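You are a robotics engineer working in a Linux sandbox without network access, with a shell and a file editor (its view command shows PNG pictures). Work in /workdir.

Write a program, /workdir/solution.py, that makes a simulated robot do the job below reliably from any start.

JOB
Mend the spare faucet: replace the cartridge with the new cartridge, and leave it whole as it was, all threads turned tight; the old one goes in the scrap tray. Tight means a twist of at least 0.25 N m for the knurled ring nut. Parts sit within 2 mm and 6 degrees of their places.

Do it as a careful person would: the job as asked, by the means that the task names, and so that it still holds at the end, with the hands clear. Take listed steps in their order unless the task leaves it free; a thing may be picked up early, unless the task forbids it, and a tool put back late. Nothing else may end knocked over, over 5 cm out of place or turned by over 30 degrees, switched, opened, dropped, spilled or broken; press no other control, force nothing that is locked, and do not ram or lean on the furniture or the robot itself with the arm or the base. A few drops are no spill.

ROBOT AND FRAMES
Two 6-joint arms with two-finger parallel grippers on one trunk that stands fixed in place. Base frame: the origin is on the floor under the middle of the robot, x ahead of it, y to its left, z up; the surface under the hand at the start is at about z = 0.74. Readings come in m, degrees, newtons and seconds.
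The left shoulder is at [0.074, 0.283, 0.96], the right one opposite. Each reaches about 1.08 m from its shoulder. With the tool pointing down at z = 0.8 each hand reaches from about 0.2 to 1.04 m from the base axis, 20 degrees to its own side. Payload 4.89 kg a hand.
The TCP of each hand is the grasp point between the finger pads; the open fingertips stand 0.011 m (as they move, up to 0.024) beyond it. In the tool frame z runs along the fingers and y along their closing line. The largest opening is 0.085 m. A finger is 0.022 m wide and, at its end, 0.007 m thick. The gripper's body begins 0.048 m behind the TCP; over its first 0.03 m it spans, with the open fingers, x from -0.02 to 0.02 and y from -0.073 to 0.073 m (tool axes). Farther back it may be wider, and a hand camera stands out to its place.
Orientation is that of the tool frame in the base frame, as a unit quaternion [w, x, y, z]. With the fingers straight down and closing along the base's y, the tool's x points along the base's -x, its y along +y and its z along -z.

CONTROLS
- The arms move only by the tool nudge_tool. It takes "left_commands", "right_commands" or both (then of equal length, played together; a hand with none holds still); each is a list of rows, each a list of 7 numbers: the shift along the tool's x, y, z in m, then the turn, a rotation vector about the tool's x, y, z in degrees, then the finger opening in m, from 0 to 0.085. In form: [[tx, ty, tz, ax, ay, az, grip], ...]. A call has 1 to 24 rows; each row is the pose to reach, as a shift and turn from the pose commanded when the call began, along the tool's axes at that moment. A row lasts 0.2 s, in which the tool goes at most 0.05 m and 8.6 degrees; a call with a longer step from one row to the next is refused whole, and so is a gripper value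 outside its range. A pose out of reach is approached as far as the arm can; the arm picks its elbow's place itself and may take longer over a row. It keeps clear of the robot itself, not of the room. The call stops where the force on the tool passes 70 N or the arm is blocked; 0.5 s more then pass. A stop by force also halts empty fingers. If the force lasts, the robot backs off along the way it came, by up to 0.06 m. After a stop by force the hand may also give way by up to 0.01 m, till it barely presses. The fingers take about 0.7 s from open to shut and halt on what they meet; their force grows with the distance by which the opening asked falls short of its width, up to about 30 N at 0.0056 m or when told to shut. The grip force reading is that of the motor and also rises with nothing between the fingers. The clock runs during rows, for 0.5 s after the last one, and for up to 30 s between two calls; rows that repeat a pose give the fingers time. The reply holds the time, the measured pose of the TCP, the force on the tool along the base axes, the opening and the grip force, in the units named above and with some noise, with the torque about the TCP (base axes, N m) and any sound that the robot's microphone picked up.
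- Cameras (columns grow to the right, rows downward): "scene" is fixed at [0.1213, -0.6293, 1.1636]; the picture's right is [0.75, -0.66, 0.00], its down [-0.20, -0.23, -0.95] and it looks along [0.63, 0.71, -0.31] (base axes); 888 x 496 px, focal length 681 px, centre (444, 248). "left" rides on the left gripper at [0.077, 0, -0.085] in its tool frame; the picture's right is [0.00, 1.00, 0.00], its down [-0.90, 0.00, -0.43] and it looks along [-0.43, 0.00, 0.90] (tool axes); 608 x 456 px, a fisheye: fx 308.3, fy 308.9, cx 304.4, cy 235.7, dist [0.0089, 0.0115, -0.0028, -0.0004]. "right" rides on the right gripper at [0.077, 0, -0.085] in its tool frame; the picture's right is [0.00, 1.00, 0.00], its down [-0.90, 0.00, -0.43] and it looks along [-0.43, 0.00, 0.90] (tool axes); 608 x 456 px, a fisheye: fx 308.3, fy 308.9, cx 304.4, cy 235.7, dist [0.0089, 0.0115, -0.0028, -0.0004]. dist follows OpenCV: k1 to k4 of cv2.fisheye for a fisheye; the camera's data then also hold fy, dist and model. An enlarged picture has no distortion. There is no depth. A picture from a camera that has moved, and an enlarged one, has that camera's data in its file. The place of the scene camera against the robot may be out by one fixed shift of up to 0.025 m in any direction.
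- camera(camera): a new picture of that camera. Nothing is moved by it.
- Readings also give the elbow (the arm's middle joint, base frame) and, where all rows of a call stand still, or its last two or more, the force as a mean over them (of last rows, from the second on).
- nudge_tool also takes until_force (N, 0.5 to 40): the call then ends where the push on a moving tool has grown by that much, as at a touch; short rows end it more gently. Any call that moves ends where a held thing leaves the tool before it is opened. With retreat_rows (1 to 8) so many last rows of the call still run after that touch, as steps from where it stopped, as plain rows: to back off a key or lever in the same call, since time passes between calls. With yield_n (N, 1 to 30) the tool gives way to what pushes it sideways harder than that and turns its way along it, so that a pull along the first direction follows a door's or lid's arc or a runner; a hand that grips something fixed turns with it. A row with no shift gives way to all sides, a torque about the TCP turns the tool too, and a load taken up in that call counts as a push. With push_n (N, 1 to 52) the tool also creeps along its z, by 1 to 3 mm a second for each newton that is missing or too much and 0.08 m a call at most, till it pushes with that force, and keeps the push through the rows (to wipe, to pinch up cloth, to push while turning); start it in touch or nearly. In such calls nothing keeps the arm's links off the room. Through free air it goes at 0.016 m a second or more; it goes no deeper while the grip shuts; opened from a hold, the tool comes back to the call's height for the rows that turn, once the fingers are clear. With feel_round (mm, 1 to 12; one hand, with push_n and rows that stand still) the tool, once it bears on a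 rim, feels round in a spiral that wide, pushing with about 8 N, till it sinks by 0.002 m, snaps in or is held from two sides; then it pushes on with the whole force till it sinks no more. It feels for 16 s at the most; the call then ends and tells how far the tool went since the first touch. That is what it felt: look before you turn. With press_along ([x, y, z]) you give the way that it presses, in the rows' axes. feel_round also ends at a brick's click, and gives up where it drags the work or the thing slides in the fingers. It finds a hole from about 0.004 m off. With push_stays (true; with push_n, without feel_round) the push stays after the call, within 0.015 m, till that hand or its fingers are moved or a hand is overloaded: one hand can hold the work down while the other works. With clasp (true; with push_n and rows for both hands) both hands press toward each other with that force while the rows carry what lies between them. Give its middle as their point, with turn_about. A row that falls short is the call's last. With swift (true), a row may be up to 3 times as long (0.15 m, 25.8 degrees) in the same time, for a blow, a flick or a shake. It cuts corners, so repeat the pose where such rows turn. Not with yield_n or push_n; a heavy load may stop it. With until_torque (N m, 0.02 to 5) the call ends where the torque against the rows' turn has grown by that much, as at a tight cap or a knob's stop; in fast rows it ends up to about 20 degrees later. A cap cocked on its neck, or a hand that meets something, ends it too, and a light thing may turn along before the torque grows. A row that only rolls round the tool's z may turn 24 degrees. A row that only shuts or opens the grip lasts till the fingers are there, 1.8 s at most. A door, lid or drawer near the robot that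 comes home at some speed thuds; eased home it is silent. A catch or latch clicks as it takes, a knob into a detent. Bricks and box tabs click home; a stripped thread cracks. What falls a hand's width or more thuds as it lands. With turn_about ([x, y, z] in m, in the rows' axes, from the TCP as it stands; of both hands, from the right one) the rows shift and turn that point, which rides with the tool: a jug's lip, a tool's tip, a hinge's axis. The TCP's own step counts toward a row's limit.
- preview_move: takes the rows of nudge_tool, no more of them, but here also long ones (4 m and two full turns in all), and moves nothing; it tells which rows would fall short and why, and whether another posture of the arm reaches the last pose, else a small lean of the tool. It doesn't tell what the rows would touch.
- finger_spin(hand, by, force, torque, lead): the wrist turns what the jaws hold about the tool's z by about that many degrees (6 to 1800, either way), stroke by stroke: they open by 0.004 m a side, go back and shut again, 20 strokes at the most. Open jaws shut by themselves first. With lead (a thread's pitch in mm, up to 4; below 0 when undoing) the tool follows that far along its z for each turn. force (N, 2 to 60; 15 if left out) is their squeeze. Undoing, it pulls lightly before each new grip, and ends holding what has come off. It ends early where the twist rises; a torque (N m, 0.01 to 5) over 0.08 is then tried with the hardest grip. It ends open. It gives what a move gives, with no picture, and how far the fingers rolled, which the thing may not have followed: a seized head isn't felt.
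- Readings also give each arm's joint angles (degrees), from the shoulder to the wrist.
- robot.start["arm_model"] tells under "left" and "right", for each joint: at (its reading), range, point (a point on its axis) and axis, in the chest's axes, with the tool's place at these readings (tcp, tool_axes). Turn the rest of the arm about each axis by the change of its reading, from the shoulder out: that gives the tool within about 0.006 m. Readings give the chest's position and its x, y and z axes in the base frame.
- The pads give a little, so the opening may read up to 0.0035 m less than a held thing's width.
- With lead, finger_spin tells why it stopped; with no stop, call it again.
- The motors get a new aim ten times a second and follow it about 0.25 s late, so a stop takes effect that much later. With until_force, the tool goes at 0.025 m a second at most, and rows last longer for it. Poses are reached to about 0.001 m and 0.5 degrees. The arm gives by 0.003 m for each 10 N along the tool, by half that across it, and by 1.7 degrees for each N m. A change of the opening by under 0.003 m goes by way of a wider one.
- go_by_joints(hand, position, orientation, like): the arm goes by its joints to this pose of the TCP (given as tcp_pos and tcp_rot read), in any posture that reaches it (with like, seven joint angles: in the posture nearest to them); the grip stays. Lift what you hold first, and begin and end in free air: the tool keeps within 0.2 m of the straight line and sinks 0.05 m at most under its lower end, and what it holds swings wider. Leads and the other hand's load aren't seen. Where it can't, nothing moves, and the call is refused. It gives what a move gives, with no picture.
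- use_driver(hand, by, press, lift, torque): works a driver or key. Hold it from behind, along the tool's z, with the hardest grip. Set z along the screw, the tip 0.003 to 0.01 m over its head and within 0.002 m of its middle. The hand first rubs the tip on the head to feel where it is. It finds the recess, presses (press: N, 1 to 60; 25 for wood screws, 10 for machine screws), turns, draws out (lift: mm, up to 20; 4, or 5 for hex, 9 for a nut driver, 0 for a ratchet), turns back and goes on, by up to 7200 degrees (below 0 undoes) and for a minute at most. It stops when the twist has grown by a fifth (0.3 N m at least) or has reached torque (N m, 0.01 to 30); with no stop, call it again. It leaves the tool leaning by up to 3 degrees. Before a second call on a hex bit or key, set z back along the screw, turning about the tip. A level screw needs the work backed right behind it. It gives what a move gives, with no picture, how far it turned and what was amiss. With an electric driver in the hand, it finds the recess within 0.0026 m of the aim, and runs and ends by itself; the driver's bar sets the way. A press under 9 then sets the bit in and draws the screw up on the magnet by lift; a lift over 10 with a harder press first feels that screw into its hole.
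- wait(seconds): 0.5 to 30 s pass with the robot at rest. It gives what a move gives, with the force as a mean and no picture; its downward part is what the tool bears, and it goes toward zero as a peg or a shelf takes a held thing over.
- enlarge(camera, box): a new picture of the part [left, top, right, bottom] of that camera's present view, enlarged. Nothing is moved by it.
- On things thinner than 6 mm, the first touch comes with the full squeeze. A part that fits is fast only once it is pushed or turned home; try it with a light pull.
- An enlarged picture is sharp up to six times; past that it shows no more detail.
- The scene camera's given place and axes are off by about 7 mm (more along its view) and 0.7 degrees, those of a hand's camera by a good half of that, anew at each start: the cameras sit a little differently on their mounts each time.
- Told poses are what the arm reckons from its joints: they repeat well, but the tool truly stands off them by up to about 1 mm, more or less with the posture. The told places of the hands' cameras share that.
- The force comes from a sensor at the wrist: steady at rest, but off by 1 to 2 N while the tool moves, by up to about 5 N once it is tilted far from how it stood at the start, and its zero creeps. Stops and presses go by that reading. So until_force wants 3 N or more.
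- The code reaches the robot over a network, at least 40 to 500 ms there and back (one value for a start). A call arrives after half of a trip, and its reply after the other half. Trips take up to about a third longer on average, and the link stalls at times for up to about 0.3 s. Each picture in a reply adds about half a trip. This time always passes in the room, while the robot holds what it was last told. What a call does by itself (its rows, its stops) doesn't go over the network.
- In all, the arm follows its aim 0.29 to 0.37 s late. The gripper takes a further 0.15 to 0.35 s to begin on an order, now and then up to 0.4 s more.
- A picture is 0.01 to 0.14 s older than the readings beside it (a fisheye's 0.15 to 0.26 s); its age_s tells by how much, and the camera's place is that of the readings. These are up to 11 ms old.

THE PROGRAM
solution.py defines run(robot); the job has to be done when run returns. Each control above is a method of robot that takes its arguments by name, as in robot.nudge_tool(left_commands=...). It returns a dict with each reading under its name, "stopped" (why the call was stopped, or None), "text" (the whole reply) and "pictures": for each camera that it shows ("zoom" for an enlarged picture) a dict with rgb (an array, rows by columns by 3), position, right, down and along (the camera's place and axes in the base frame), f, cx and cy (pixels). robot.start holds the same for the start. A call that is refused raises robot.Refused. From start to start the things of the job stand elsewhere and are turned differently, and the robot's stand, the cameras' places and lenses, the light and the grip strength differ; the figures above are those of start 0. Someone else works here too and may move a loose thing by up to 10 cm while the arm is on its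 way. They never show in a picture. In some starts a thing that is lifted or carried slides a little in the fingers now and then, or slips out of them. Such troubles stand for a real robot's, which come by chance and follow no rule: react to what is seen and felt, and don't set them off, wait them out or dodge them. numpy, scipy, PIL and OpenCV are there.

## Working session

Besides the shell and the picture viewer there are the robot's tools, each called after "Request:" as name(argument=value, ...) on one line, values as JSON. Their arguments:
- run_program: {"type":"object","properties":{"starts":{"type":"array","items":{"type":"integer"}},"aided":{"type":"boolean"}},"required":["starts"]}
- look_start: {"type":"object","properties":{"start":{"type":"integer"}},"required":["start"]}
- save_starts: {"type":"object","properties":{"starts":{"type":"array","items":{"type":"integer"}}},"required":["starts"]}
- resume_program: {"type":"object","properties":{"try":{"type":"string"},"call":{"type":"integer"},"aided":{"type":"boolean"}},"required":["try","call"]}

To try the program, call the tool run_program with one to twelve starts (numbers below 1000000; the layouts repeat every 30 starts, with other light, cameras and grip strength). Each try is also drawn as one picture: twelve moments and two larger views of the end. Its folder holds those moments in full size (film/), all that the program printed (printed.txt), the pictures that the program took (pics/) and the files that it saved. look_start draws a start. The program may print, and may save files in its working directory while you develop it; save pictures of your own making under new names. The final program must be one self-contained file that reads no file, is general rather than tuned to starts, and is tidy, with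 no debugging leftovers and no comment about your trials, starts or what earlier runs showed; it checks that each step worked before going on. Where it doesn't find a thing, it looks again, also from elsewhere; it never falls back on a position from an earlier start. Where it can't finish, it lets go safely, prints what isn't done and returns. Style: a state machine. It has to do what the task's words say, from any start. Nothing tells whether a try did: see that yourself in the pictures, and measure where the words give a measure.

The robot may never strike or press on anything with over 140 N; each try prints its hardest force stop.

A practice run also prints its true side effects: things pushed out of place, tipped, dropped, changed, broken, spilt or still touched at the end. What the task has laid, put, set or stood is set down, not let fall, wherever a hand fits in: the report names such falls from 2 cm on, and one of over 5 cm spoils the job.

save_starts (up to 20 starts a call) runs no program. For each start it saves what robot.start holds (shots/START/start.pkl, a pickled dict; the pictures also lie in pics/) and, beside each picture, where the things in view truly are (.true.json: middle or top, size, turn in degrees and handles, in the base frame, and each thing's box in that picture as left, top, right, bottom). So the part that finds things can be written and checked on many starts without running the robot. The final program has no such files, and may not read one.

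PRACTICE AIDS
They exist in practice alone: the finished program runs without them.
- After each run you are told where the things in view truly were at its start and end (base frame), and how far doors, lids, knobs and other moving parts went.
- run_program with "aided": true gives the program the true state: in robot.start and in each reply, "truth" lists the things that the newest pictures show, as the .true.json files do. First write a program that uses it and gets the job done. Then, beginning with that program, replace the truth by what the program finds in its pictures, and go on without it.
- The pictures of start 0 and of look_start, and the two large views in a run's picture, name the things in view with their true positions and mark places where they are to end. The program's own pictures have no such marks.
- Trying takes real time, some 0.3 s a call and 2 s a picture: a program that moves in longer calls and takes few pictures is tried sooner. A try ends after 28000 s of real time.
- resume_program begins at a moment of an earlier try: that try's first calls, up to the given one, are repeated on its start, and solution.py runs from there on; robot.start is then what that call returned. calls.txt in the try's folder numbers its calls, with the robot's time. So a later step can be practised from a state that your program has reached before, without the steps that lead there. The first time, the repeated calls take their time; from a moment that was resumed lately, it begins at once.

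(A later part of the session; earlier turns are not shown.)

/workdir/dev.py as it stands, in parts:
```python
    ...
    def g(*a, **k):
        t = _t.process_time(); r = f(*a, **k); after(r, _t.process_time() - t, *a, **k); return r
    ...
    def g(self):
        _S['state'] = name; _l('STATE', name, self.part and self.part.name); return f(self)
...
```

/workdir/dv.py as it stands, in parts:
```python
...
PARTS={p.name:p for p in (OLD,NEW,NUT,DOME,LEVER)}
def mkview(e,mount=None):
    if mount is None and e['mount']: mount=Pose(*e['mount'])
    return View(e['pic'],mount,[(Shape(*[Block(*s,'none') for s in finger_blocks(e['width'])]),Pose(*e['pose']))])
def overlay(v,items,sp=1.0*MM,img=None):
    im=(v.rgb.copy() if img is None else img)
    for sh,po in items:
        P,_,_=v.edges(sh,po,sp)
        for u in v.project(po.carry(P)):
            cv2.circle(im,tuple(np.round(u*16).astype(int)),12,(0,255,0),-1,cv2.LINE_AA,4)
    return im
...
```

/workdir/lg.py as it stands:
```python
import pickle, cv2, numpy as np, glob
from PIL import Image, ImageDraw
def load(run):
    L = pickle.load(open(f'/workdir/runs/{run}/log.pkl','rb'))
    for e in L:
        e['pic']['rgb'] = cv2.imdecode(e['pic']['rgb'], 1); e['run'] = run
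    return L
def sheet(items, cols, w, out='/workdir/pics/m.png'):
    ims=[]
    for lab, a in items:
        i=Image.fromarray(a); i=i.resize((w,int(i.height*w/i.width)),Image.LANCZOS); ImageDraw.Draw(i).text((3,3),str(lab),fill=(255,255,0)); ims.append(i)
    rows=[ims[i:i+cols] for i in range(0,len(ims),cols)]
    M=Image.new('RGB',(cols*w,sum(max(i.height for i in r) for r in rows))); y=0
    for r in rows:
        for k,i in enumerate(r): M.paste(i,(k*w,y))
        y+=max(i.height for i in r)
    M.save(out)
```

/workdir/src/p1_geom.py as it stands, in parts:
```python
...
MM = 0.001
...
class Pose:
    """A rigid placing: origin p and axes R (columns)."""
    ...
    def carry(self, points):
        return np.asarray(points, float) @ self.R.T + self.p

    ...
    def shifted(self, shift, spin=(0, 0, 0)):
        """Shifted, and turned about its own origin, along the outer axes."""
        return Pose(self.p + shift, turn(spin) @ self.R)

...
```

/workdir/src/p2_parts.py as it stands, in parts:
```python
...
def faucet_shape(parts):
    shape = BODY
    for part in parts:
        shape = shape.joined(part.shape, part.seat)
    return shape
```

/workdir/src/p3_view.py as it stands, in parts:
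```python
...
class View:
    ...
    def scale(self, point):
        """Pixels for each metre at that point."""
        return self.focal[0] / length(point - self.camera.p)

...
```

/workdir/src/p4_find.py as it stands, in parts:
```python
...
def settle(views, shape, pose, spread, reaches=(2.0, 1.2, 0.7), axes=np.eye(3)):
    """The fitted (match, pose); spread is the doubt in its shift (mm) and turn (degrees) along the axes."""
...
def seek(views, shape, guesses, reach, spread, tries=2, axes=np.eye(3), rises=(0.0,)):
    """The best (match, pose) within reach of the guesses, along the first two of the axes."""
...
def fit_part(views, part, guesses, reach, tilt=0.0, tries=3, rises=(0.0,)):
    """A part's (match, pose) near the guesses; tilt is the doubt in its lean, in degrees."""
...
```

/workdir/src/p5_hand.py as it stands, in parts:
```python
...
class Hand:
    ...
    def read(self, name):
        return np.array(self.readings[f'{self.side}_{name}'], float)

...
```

```bash
cd /workdir && cat > b1.py <<'EOF'
exec(open('/workdir/dv.py').read())
def views(c):
    V=[]
    for e in c['es']:
        e=dict(e,pic=dict(e['pic'],rgb=cv2.imdecode(e['pic']['rgb'],1))); v=mkview(e)
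        v.screens.append((faucet_shape([PARTS[n] for n in e['fitted']]),Pose(*e['faucet']))); V.append(v)
    return V
EOF
cat > b2.py <<'EOF'
exec(open('/workdir/b1.py').read())
C=[c for c in pickle.load(open('ident.pkl','rb')) if c['true'] and c['old']<0.7 and c['run'][:3]=='031']
ims=[]
for c in C:
    if (c['run'][-2:],c['no']) not in (('91',31),('91',37),('95',71),('95',87),('95',167),('03',25),('03',30),('90',28)): continue
    V=views(c); p=PARTS[c['part']]; t=np.array(c['truth']['centre'])
    G=[r.shifted(t-r.carry(p.middle)) for r in p.rests if abs(r.tilt-c['truth']['tilt'])<20]
    f=seek(V,p.shape,G,0.004,[5,5,5,8,8,8],12); g=fit_part(V,p,[f[1]],0,tilt=5)
    print(c['run'],c['no'],c['part'],c['old'],'oracle %.2f %.2f'%(f[0],g[0]),[round(settle([v],p.shape,g[1],[1.5,1.5,0,0,0,0])[0],2) for v in V],((g[1].carry(p.middle)-t)*1000).round(1),'t%.0f'%g[1].tilt, V[0].rgb.shape, 'px/mm %.1f'%(V[0].scale(t)/1000))
    ims+=[(f"{c['run'][-3:]} {c['no']} {g[0]:.2f}",overlay(v,[(p.shape,g[1])],1.5*MM)) for v in V]
lg.sheet(ims,4,440)
EOF
python3 b2.py
```

```text
031_start103 25 lever 0.6 oracle 0.57 0.81 [np.float64(0.82), np.float64(0.79)] [ 1.4  1.2 -0.3] t2 (608, 608, 3) px/mm 2.4
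031_start103 30 lever 0.49 oracle 0.58 0.79 [np.float64(0.82), np.float64(0.77)] [ 1.5  1.2 -0.5] t3 (608, 608, 3) px/mm 2.4
031_start90 28 lever 0.6 oracle 0.45 0.47 [np.float64(0.46), np.float64(0.48)] [ 3.6  1.4 -0.5] t94 (608, 608, 3) px/mm 3.1
031_start91 31 dome 0.51 oracle 0.75 0.79 [np.float64(0.74), np.float64(0.83)] [-0.2  0.2 -2.3] t89 (608, 608, 3) px/mm 3.6
031_start91 37 dome 0.51 oracle 0.77 0.78 [np.float64(0.76), np.float64(0.8)] [-0.1  0.  -1.8] t89 (608, 608, 3) px/mm 3.6
031_start95 71 dome 0.48 oracle 0.65 0.71 [np.float64(0.73), np.float64(0.7)] [-0.3  0.9 -2.3] t89 (608, 608, 3) px/mm 3.8
031_start95 87 dome 0.43 oracle 0.83 0.84 [np.float64(0.84), np.float64(0.83)] [ 0.9  0.5 -0.6] t89 (608, 608, 3) px/mm 3.8
031_start95 167 dome 0.39 oracle 0.66 0.73 [np.float64(0.74), np.float64(0.71)] [-0.1  0.7 -2.4] t89 (608, 608, 3) px/mm 3.7
```

View /workdir/pics/m.png

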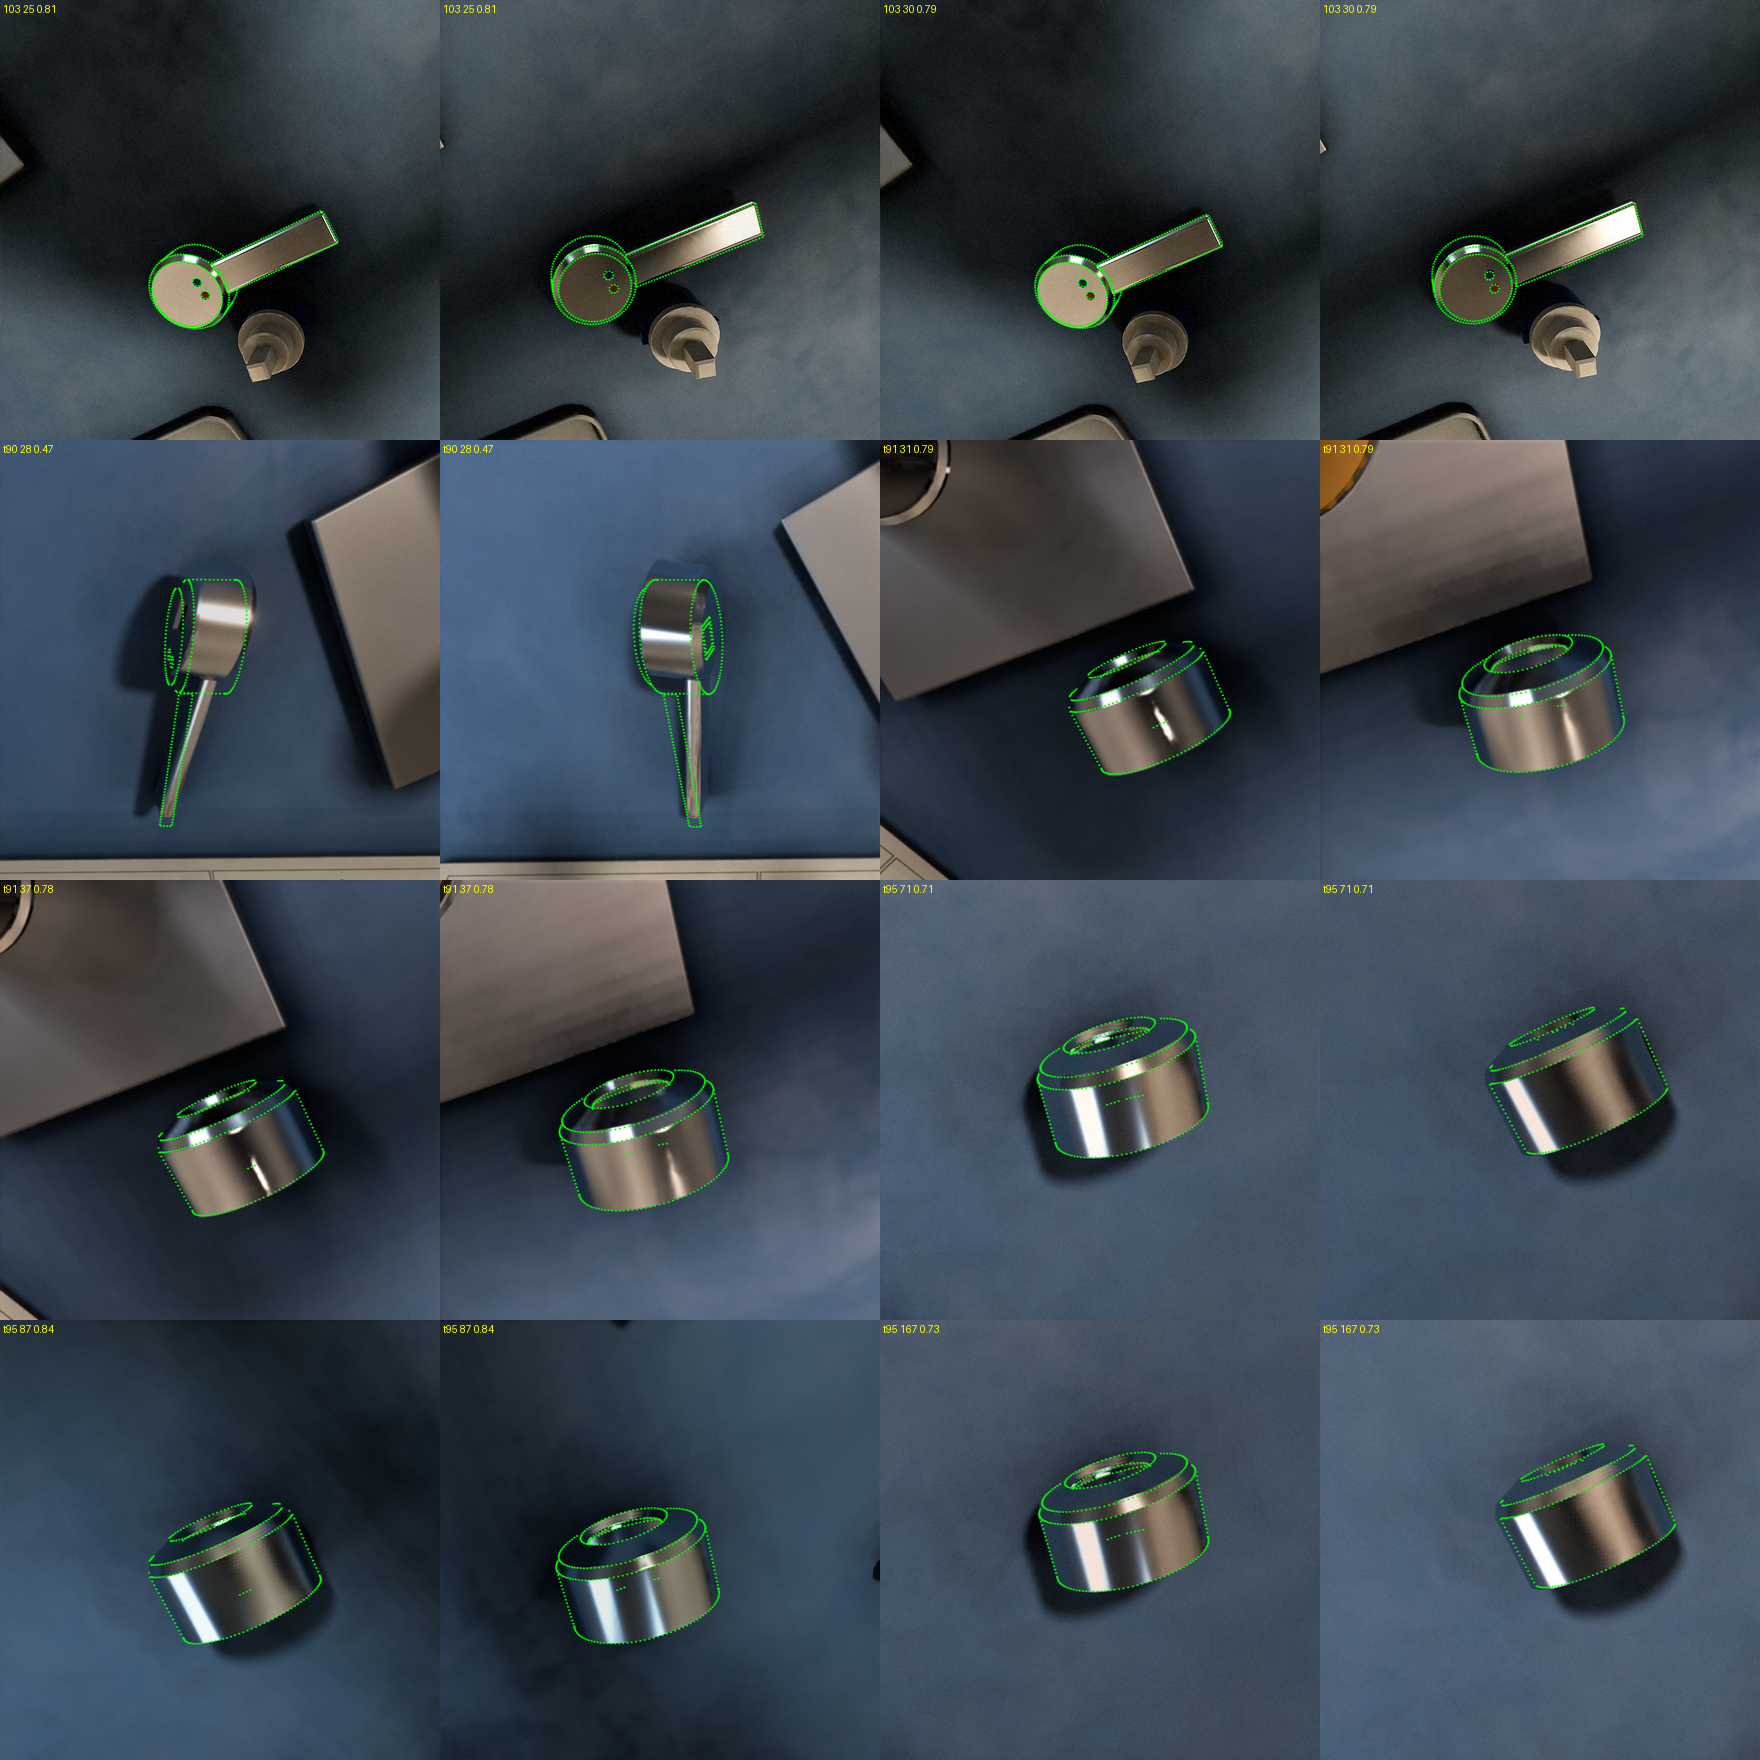

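```bash
cd /workdir && ls && wc -l src/* && cat build.sh && cat cfg.py
```

```text
b0.py
b1.py
b2.py
base.py
build.sh
cal.pkl
cfg.py
clean_v2.py
dev.py
dv.py
e.py
e1.py
e2.py
e3.py
e4.py
e5.py
e6.py
fallback_v1.py
glance.pkl
ident.pkl
lg.py
mont.py
o1.txt
o2.txt
ov.py
pics
runs
sh.sh
shots
solution.py
src
src_v1
start0
sub.py
t1.py
t2.py
t3.py
t4.py
t5.py
t6.py
t7.py
t8.py
t9.py
tl.py
u1.py
u2.py
u3.py
u4.py
u5.py
u6.py
u7.py
v1.py
v2.py
v3.py
w1.py
w2.py
w3.py
w4.py
w5.py
w6.py
w7.py
w8.py
w9.py
x_drop.py
x_prev.py
x_slip.py
x_turn.py
  179 src/p1_geom.py
  110 src/p2_parts.py
  146 src/p3_view.py
  251 src/p4_find.py
  270 src/p5_hand.py
  168 src/p6_plan.py
  702 src/p7_job.py
 1826 total
#!/bin/sh
# usage: build.sh [extra dev files]
cd /workdir; cat src/p*.py "$@" > solution.py; python3 -c "exec(open('solution.py').read().split('# ======== DEV')[0])" && wc -l solution.py
SALT = 3; FORCED = 0.6; FLIP = 0.45
CHANCE = {'lever': .7, 'dome': .6, 'ring nut': .6, 'old cartridge': .5, 'new cartridge': .5}
DROPS = {'lever': 2, 'dome': 2}
```

```bash
cd /workdir && cat src/p1_geom* src/p2_parts* src/p3_view*
```

```text
import collections
import functools
import itertools
import math

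import cv2
import numpy as np
from scipy.spatial import ConvexHull, cKDTree
from scipy.spatial.transform import Rotation

MM = 0.001
TABLE = 0.74
UP = np.array([0.0, 0.0, 1.0])
SURE, CERTAIN = 0.62, 0.72


# ---------------------------------------------------------------- geometry

def turn(vector):
    """Rotation matrix of a rotation vector in degrees."""
    return cv2.Rodrigues(np.radians(np.asarray(vector, float)))[0]


def turn_vector(matrix):
    return Rotation.from_matrix(matrix).as_rotvec(degrees=True)


def about_z(degrees):
    return turn([0, 0, degrees])


def wrap(degrees, period=360.0):
    return (degrees + period / 2) % period - period / 2


def bearing(vector):
    return math.degrees(math.atan2(vector[1], vector[0]))


def length(vector):
    return float(np.linalg.norm(vector))


def aligning(start, end):
    """The least rotation that takes one unit vector to another."""
    axis = np.cross(start, end)
    return turn(axis / (length(axis) + 1e-12) * math.degrees(math.atan2(length(axis), start @ end)))


class Pose:
    """A rigid placing: origin p and axes R (columns)."""

    def __init__(self, p=(0, 0, 0), R=None):
        self.p = np.array(p, float)
        self.R = np.eye(3) if R is None else np.array(R, float)

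    def __mul__(self, other):
        return Pose(self.p + self.R @ other.p, self.R @ other.R)

    def inverse(self):
        return Pose(-self.R.T @ self.p, self.R.T)

    def carry(self, points):
        return np.asarray(points, float) @ self.R.T + self.p

    def local(self, points):
        return (np.asarray(points, float) - self.p) @ self.R

    def shifted(self, shift, spin=(0, 0, 0)):
        """Shifted, and turned about its own origin, along the outer axes."""
        return Pose(self.p + shift, turn(spin) @ self.R)

    @property
    def yaw(self):
        return bearing(self.R[:, 0])

    @property
    def tilt(self):
        return math.degrees(math.acos(np.clip(self.R[2, 2], -1, 1)))


# ---------------------------------------------------------------- shapes

class Lathe:
    """A turned piece, given by its closed (radius, height) section in mm."""
    CELL = 0.25 * MM

    def __init__(self, section, rings=None):
        self.section = np.array(section, float) * MM
        self.rings = self.section if rings is None else np.array(rings, float).reshape(-1, 2) * MM
        self.low = self.section[:, 1].min() - 2 * self.CELL
        cells = (self.section - [0, self.low]) / self.CELL
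        solid = np.zeros(np.ceil(cells.max(0)[::-1]).astype(int) + 3, np.uint8)
        cv2.fillPoly(solid, [np.round(cells).astype(np.int32)], 1)
        self.solid = cv2.erode(solid, np.ones((3, 3), np.uint8), borderType=cv2.BORDER_REPLICATE) > 0

    def contains(self, points):
        column = (np.hypot(points[..., 0], points[..., 1]) / self.CELL + 0.5).astype(int)
        row = ((points[..., 2] - self.low) / self.CELL + 0.5).astype(int)
        return self.solid[np.clip(row, 0, len(self.solid) - 1), np.minimum(column, self.solid.shape[1] - 1)]

    def outline(self, eye, spacing):
        for radius, height in self.rings:
            angle = np.linspace(0, 2 * np.pi, int(2 * np.pi * radius / spacing), endpoint=False)
            cos, sin = np.cos(angle), np.sin(angle)
            yield np.c_[radius * cos, radius * sin, height + 0 * cos], np.c_[-sin, cos, 0 * cos]
        distance, toward = math.hypot(eye[0], eye[1]), math.atan2(eye[1], eye[0])
        for (r0, z0), (r1, z1) in zip(self.section, self.section[1:]):
            if z1 - z0 > 4 * MM and r0 == r1 and 0 < r0 < distance:
                for angle in toward + math.acos(r0 / distance) * np.array([-1, 1]):
                    x, y = r0 * math.cos(angle), r0 * math.sin(angle)
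                    yield segment([x, y, z0], [x, y, z1], spacing)

    def hull(self):
        angle = np.radians(np.arange(0, 360, 22.5))
        section = np.vstack([np.linspace(a, b, 1 + int(length(b - a) / (10 * MM)), endpoint=False)
                             for a, b in zip(self.section, self.section[1:])])
        return np.vstack([np.c_[r * np.cos(angle), r * np.sin(angle), z + 0 * angle] for r, z in section])


class Block:
    """A box, given by its spans in mm; the edges that show are 'all', 'none', the 'top' face's or the 'front' one's."""

    def __init__(self, x, y, z, edges='all'):
        self.spans, self.edges = np.array([x, y, z], float) * MM, edges

    def contains(self, points):
        inside = np.ones(points.shape[:-1], bool)
        for axis, (low, high) in enumerate(self.spans):
            inside &= (points[..., axis] > low + 0.2 * MM) & (points[..., axis] < high - 0.2 * MM)
        return inside

    def outline(self, eye, spacing):
        sight = UP if self.edges == 'top' else eye - self.spans.mean(1)
        axis = np.abs(sight).argmax()
        face = self.spans[axis, int(sight[axis] > 0)]
        for a, b in itertools.combinations(np.array(list(itertools.product(*self.spans))), 2):
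            if (a != b).sum() == 1 and (self.edges == 'all' or self.edges != 'none' and a[axis] == b[axis] == face):
                yield segment(a, b, spacing)

    def hull(self):
        ticks = [np.linspace(low, high, 2 + int((high - low) / (10 * MM))) for low, high in self.spans]
        return np.array(list(itertools.product(*ticks)))


def segment(start, end, spacing):
    start, span = np.array(start, float), np.subtract(end, start)
    count = max(1, round(length(span) / spacing))
    return start + np.outer((np.arange(count) + 0.5) / count, span), np.tile(span / length(span), (count, 1))


class Shape:
    """Pieces, each with its pose in the shape's frame."""
    SIGHT = np.r_[np.arange(1.2, 50, 1.6), np.arange(50, 200, 4.0)] * MM

    def __init__(self, *pieces):
        self.pieces = [piece if isinstance(piece, tuple) else (piece, Pose()) for piece in pieces]
        self.hull = np.vstack([place.carry(piece.hull()) for piece, place in self.pieces])

    def joined(self, other, pose):
        return Shape(*self.pieces, *[(piece, pose * place) for piece, place in other.pieces])

    def hides(self, points, eye):
        spans = np.linalg.norm(eye - points, axis=1, keepdims=True)
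        rays = (eye - points) / spans
        points = eye - rays * np.minimum(spans, np.linalg.norm(eye - self.hull, axis=1).max() + 2 * MM)
        hidden = np.zeros(len(points), bool)
        for piece, place in self.pieces:
            path = place.local(points)[:, None] + self.SIGHT[:, None] * (rays @ place.R)[:, None]
            hidden |= piece.contains(path).any(1)
        return hidden

    def edges(self, eye, spacing):
        """Points on the edges that the shape turns to the eye, with their directions."""
        found = [(place.carry(points), along @ place.R.T) for piece, place in self.pieces
                 for points, along in piece.outline(place.local(eye), spacing)]
        points, along = (np.vstack(column) for column in zip(*found))
        seen = ~self.hides(points, eye)
        return points[seen], along[seen]


# ---------------------------------------------------------------- the faucet and its parts
# Each frame has z up from the foot of the thing; spout and handle point along -x.

def disc(radius, x, y, z):
    return Lathe([(0, -1), (radius, -1), (radius, 0), (0, 0)], [(radius, 0)]), Pose(np.array([x, y, z]) * MM)


def bar(radius, start, end):
    """A round bar in the plane y = 0."""
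    start, span = np.array(start, float), np.subtract(end, start)
    section = [(0, 0), (radius, 0), (radius, length(span)), (0, length(span))]
    return Lathe(section, []), Pose(start * MM, turn([0, math.degrees(math.atan2(span[0], span[2])), 0]))


def rim(x, y, height):
    """The four walls of a tray."""
    walls = [((-x / 2, x / 2), (side * y / 2 - 1, side * y / 2 + 1)) for side in (-1, 1)]
    walls += [((side * x / 2 - 1, side * x / 2 + 1), (-y / 2, y / 2)) for side in (-1, 1)]
    return Shape(*[Block(*wall, (0, height), 'top') for wall in walls])


class Grip:
    """A place to hold a part by (mm), its width there, and the closing line unless any round its axis will do."""

    def __init__(self, point, width, line=None):
        self.point, self.width, self.line = np.array(point) * MM, width * MM, line
        self.opening = max(0.045, self.width + 0.018)


class Part:
    """A part of the faucet and the way to handle it; lengths are given in mm.

    seat: height of its foot when fitted; entry: how far above that it first engages;
    grips: the one for fitting it, then those for turning it up; poses: the ways it may lie, as turns from upright;
    leans: turns from which it tips upright by itself; period: the turn after which it looks the same, 0 if round;
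    sure: the match at which it counts as seen."""

    def __init__(self, name, shape, seat, entry, grips, poses, leans=(), period=0, snaps=False, sure=SURE):
        self.name, self.shape, self.period, self.snaps, self.sure = name, shape, period, snaps, sure
        self.grip, *self.spare_grips = grips
        self.seat, self.entry = Pose(UP * seat * MM), entry * MM
        self.middle = (shape.hull.min(0) + shape.hull.max(0)) / 2
        self.radius = np.linalg.norm(shape.hull - self.middle, axis=1).max()
        self.rests = [self.resting(about_z(yaw) @ pose) for pose in [np.eye(3), *poses]
                      for yaw in (range(0, 360, 15) if period == 360 or abs(pose[2, 2]) < 0.9 else [0])]
        rolled = [pose @ about_z(spin) for pose in poses for spin in (range(0, 360, 10) if pose is ON_EDGE else [0])]
        self.stances = [self.resting(orientation) for orientation in [np.eye(3), *leans, *rolled]]
        self.stance_ups = np.array([stance.R[2] for stance in self.stances])
        self.stance_heights = np.array([stance.p[2] for stance in self.stances])

    def resting(self, orientation):
        """Its pose on the table in that orientation, with its middle over the origin."""
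        middle = orientation @ self.middle
        return Pose([-middle[0], -middle[1], TABLE - (self.shape.hull @ orientation[2]).min()], orientation)

    def yaws(self, step):
        return np.arange(0, self.period, step) if self.period else [0]


ON_EDGE, INVERTED = turn([0, 90, 0]), turn([180, 0, 0])
BODY = Shape(
    Block((-85, 44.7), (-85, 85), (0, 9), 'top'),
    Lathe([(0, 9), (26.5, 9), (26.5, 98.5), (25, 100), (20.7, 100), (20.7, 111), (19.7, 112), (18.3, 111),
           (18.3, 84), (0, 84)], [(26.5, 98.5), (20.7, 111), (18.3, 111)]),
    bar(11.5, (-22, 0, 47), (-116, 0, 70.5)),
    Block((-131, -112), (-11, 11), (52, 82), 'none'))
CARTRIDGE = Shape(
    Lathe([(0, 0), (16, 0), (17.5, 1.5), (17.5, 35.5), (12, 35.5), (12, 48.4), (0, 48.4)],
          [(17.5, 1.5), (17.5, 29.5), (17.5, 35.5), (12, 48.4)]),
    Block((-4.5, 4.5), (-4.5, 4.5), (48.4, 69)),
    Block((-2.3, 2.3), (17, 20.3), (20.7, 26.3)),
    Block((-2.3, 2.3), (-20.3, -17), (20.7, 26.3)))
OLD, NEW = (Part(name, CARTRIDGE, seat=84, entry=28, period=180, sure=sure, poses=[ON_EDGE],
                 grips=[Grip((0, 0, 60), 9, (0, 1, 0)), Grip((0, 0, 46.5), 24)])
            for name, sure in (('old cartridge', SURE - 0.08), ('new cartridge', SURE)))
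NUT = Part('ring nut', Shape(
    Lathe([(21, 0), (24, 0), (24, 16.5), (23, 18), (12.7, 18), (12.7, 14.5), (21, 14.5)],
          [(21, 0), (24, 0), (23, 18), (12.7, 18), (12.7, 14.5)])),
    seat=106, entry=16, poses=[ON_EDGE, INVERTED], grips=[Grip((0, 0, 8.5), 47.5), Grip((0, 0, 9), 47.5)])
DOME = Part('dome', Shape(
    Lathe([(24.4, 0), (26.5, 0), (26.5, 25), (24.5, 28.5), (15.25, 32.75), (13.25, 29.75), (24.4, 24.5)],
          [(24.4, 0), (26.5, 0), (26.5, 25), (24.5, 28.5), (15.25, 32.75), (13.25, 29.75), (24.4, 24.5)])),
    seat=100, entry=24, snaps=True, poses=[ON_EDGE, INVERTED], grips=[Grip((0, 0, 13), 52), Grip((0, 0, 14), 52)])
LEVER = Part('lever', Shape(
    Lathe([(0, 0), (21.7, 0), (21.7, 18.7), (18.75, 22), (0, 22)], [(21.7, 0), (21.7, 18.7), (18.75, 22)]),
    Block((-86.5, -20), (-9.2, 9.2), (13, 18.5), 'front'),
    Block((-6.5, 6.5), (-6.5, 6.5), (-0.1, 0), 'top'),
    Block((-4.8, 4.8), (-4.8, 4.8), (-0.1, 0), 'top'),
    disc(2.3, -9, -4, 22), disc(2.3, -9, 4, 22)),
    seat=138, entry=16, period=360, snaps=True, sure=SURE + 0.07,
    poses=[INVERTED, turn([0, -8, 0]) @ turn([90, 0, 0]), turn([0, -8, 0]) @ turn([-90, 0, 0])],
    leans=[turn([0, -tilt, 0]) @ about_z(side) for tilt in (45, 50, 55) for side in range(90, 271, 15)],
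    grips=[Grip((0, 0, 9), 43.6, (0, 1, 0)), Grip((0, 0, 10), 43.6, (0, 1, 0)), Grip((0, 0, 11), 22, (0, 0, 1)),
           Grip((-72, 0, 15.5), 18.4, (0, 1, 0)), Grip((-66, 0, 15.5), 6, (0, 0, 1))])
ASSEMBLY = [NEW, NUT, DOME, LEVER]
PITCH = 1.5 * MM
THREAD = 4.5 * MM

LEAFLET = Shape((Block((0, 327), (-210, 210), (-10, 0), 'top'), Pose(R=turn([0, -54, 0]))))
PARTS_TRAY = rim(328, 258, 13)
SCRAP_TRAY = rim(128, 108, 20)


def faucet_shape(parts):
    shape = BODY
    for part in parts:
        shape = shape.joined(part.shape, part.seat)
    return shape


# ---------------------------------------------------------------- pictures

def sample(image, uv):
    """Bilinear values of an image at an array of (column, row) places."""
    flat = np.ascontiguousarray(uv, np.float32).reshape(-1, 2)
    padded = np.zeros(((len(flat) // 1024 + 1) * 1024, 2), np.float32)
    padded[:len(flat)] = flat
    values = cv2.remap(image, padded.reshape(-1, 1024, 2), None, cv2.INTER_LINEAR, borderMode=cv2.BORDER_CONSTANT)
    return values.reshape(len(padded), -1)[:len(flat)].reshape(uv.shape[:-1] + image.shape[2:])


class View:
    """A picture with its camera, and the things that may stand before what it is to show."""

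    def __init__(self, picture, mount=None, screens=()):
        self.data, self.rgb, self.screens = picture, picture['rgb'], list(screens)
        axes = Rotation.from_matrix(np.transpose([picture[key] for key in ('right', 'down', 'along')])).as_matrix()
        self.told = Pose(picture['position'], axes)
        self.camera = self.told * (mount or Pose())
        self.fisheye = picture.get('model') == 'fisheye'
        self.focal = float(picture['f']), float(picture['fy' if self.fisheye else 'f'])
        self.centre = float(picture['cx']) - 0.5, float(picture['cy']) - 0.5
        self.size = np.array(self.rgb.shape[1::-1])
        self.fields = {}

    def pixels(self, x, y, z):
        """Column and row of places given along the camera's axes."""
        if self.fisheye:
            across = np.sqrt(x * x + y * y) + 1e-9
            angle = np.arctan2(across, z)
            square, (k1, k2, k3, k4) = angle * angle, map(float, self.data['dist'])
            factor = angle * (1 + square * (k1 + square * (k2 + square * (k3 + square * k4)))) / across
        else:
            factor = 1 / np.maximum(z, 1e-4)
        return self.centre[0] + self.focal[0] * x * factor, self.centre[1] + self.focal[1] * y * factor

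    def project(self, points, camera=None):
        return np.stack(self.pixels(*np.moveaxis((camera or self.camera).local(points), -1, 0)), -1)

    def shows(self, uv, margin=3):
        inside = ((uv > margin) & (uv < self.size - 1 - margin)).all(-1)
        return inside & (np.linalg.norm(uv - self.centre, axis=-1) < 335) if self.fisheye else inside

    def screened(self, points):
        hidden = np.zeros(len(points), bool)
        for shape, pose in self.screens:
            hidden |= shape.hides(pose.local(points), pose.local(self.camera.p))
        return hidden

    def scale(self, point):
        """Pixels for each metre at that point."""
        return self.focal[0] / length(point - self.camera.p)

    def field(self, blur=0.0):
        """Edge strength and direction as a double-angle vector, free of contrast and its sign."""
        blur = round(blur * 2) / 2 if blur < 3 else round(blur)
        if not self.fields:
            smooth = cv2.GaussianBlur(np.log(self.rgb.astype(np.float32) + 16), (0, 0), 0.9)
            gx, gy = (cv2.Sobel(smooth, -1, *order, scale=1 / 8) for order in ((1, 0), (0, 1)))
            xx, yy, xy = (gx * gx).sum(2), (gy * gy).sum(2), (gx * gy).sum(2)
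            self.relief = np.sqrt(xx + yy)
            around = cv2.GaussianBlur(xx + yy, (0, 0), 2.5) + 0.035 ** 2
            self.fields[0] = np.dstack([xx - yy, 2 * xy]) / (0.5 * (xx + yy) + around)[..., None]
        if blur not in self.fields:
            self.fields[blur] = cv2.GaussianBlur(self.fields[0], (0, 0), blur) * math.hypot(1, blur / 1.3)
        return self.fields[blur]

    def edges(self, shape, pose, spacing):
        """The shape's edge points that this picture shows, their directions (shape's frame) and their share of all."""
        points, along = shape.edges(pose.local(self.camera.p), spacing)
        placed = pose.carry(points)
        uv = self.project(placed)
        step = np.linalg.norm(self.project(placed + MM * along @ pose.R.T) - uv, axis=1)
        keep = self.shows(uv) & (step > 0.25 * MM * self.scale(pose.p))
        keep[keep] = ~self.screened(placed[keep])
        return points[keep], along[keep], keep.mean()

    def normals(self, points, along):
        uv = self.project(points)
        step = self.project(points + 0.5 * MM * along) - uv
        step /= np.linalg.norm(step, axis=-1, keepdims=True) + 1e-9
        return uv, np.stack([-step[..., 1], step[..., 0]], -1)

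    def response(self, uv, normal, blur=0.0):
        """How well the picture's edges at uv run across these normals."""
        field = sample(self.field(blur), uv)
        nx, ny = normal[..., 0], normal[..., 1]
        return field[..., 0] * (nx * nx - ny * ny) + field[..., 1] * 2 * nx * ny


def match(views, shape, pose):
    """The share of the shape's outline that the pictures bear out; less if most of it is out of sight."""
    found, crowds, in_sight = [], [], 0.0
    for view in views:
        points, along, share = view.edges(shape, pose, 1.5 * MM)
        in_sight += share / len(views)
        if len(points):
            uv, normal = view.normals(pose.carry(points), along @ pose.R.T)
            offsets = np.linspace(-1, 1, 3) * max(0.7, 0.25 * MM * view.scale(pose.p))
            found += list(view.response(uv[:, None] + offsets[:, None] * normal[:, None], normal[:, None]).max(1))
            crowds += list(cKDTree(uv).query_ball_point(uv, 0.8 * MM * view.scale(pose.p), return_length=True))
    if len(found) < 30 * len(views):
        return 0.0
    return np.average(np.clip(np.array(found) / 0.7, -0.3, 1), weights=1 / np.array(crowds)) * min(1, in_sight / 0.4)


def adjust(scene, spread, reaches, spacing=1.5 * MM):
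    """Fits parameters so that shapes lie on the pictures' edges.

    scene(x) lists (view, camera, shape, pose); x starts at zero with the given spread.
    Each of the reaches is one round, with edges sought so far to either side."""
    spread = np.array(spread, float)
    x = np.zeros(len(spread))
    for reach in reaches:
        marks = []
        for view, camera, shape, pose in scene(x):
            view.camera = camera
            points, along, _ = view.edges(shape, pose, spacing)
            uv, normal = view.normals(pose.carry(points), along @ pose.R.T)
            span = max(1.5, reach * view.scale(pose.p))
            offsets = np.arange(-math.ceil(2 * span), math.ceil(2 * span) + 1) * 0.5
            profile = view.response(uv[:, None] + offsets[:, None] * normal[:, None], normal[:, None], 0.5)
            peak = np.clip((profile * np.exp(-0.7 * (offsets / span) ** 2)).argmax(1), 1, len(offsets) - 2)
            before, top, after = (profile[np.arange(len(uv)), peak + k] for k in (-1, 0, 1))
            offset = offsets[peak] + np.clip(0.25 * (after - before) / np.maximum(2 * top - before - after, 1e-3), -1, 1)
            weight = np.clip(top - 0.15, 0, 0.6)
            marks.append((points, normal, uv + offset[:, None] * normal, weight, span))

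        def misses(values):
            return np.concatenate([((view.project(pose.carry(points), camera) - target) * normal).sum(1)
                                   for (view, camera, _, pose), (points, normal, target, _, _) in zip(scene(values), marks)])

        weight = np.concatenate([mark[3] for mark in marks])
        width = np.concatenate([np.full(len(mark[3]), max(0.6, 0.4 * mark[4])) for mark in marks])
        miss = misses(x)
        slope = np.transpose([(misses(x + 0.01 * step) - miss) / 0.01 for step in np.diag(spread)])
        change = np.zeros(len(x))
        for _ in range(6):
            trust = 0.1 * weight / (1 + ((miss + slope @ change) / width) ** 2) ** 2
            change = -np.linalg.solve((slope.T * trust) @ slope + np.eye(len(x)), slope.T @ (trust * miss) + x / spread)
        x = x + change * spread
    for view, camera, _, _ in scene(x):
        view.camera = camera
    return x
```

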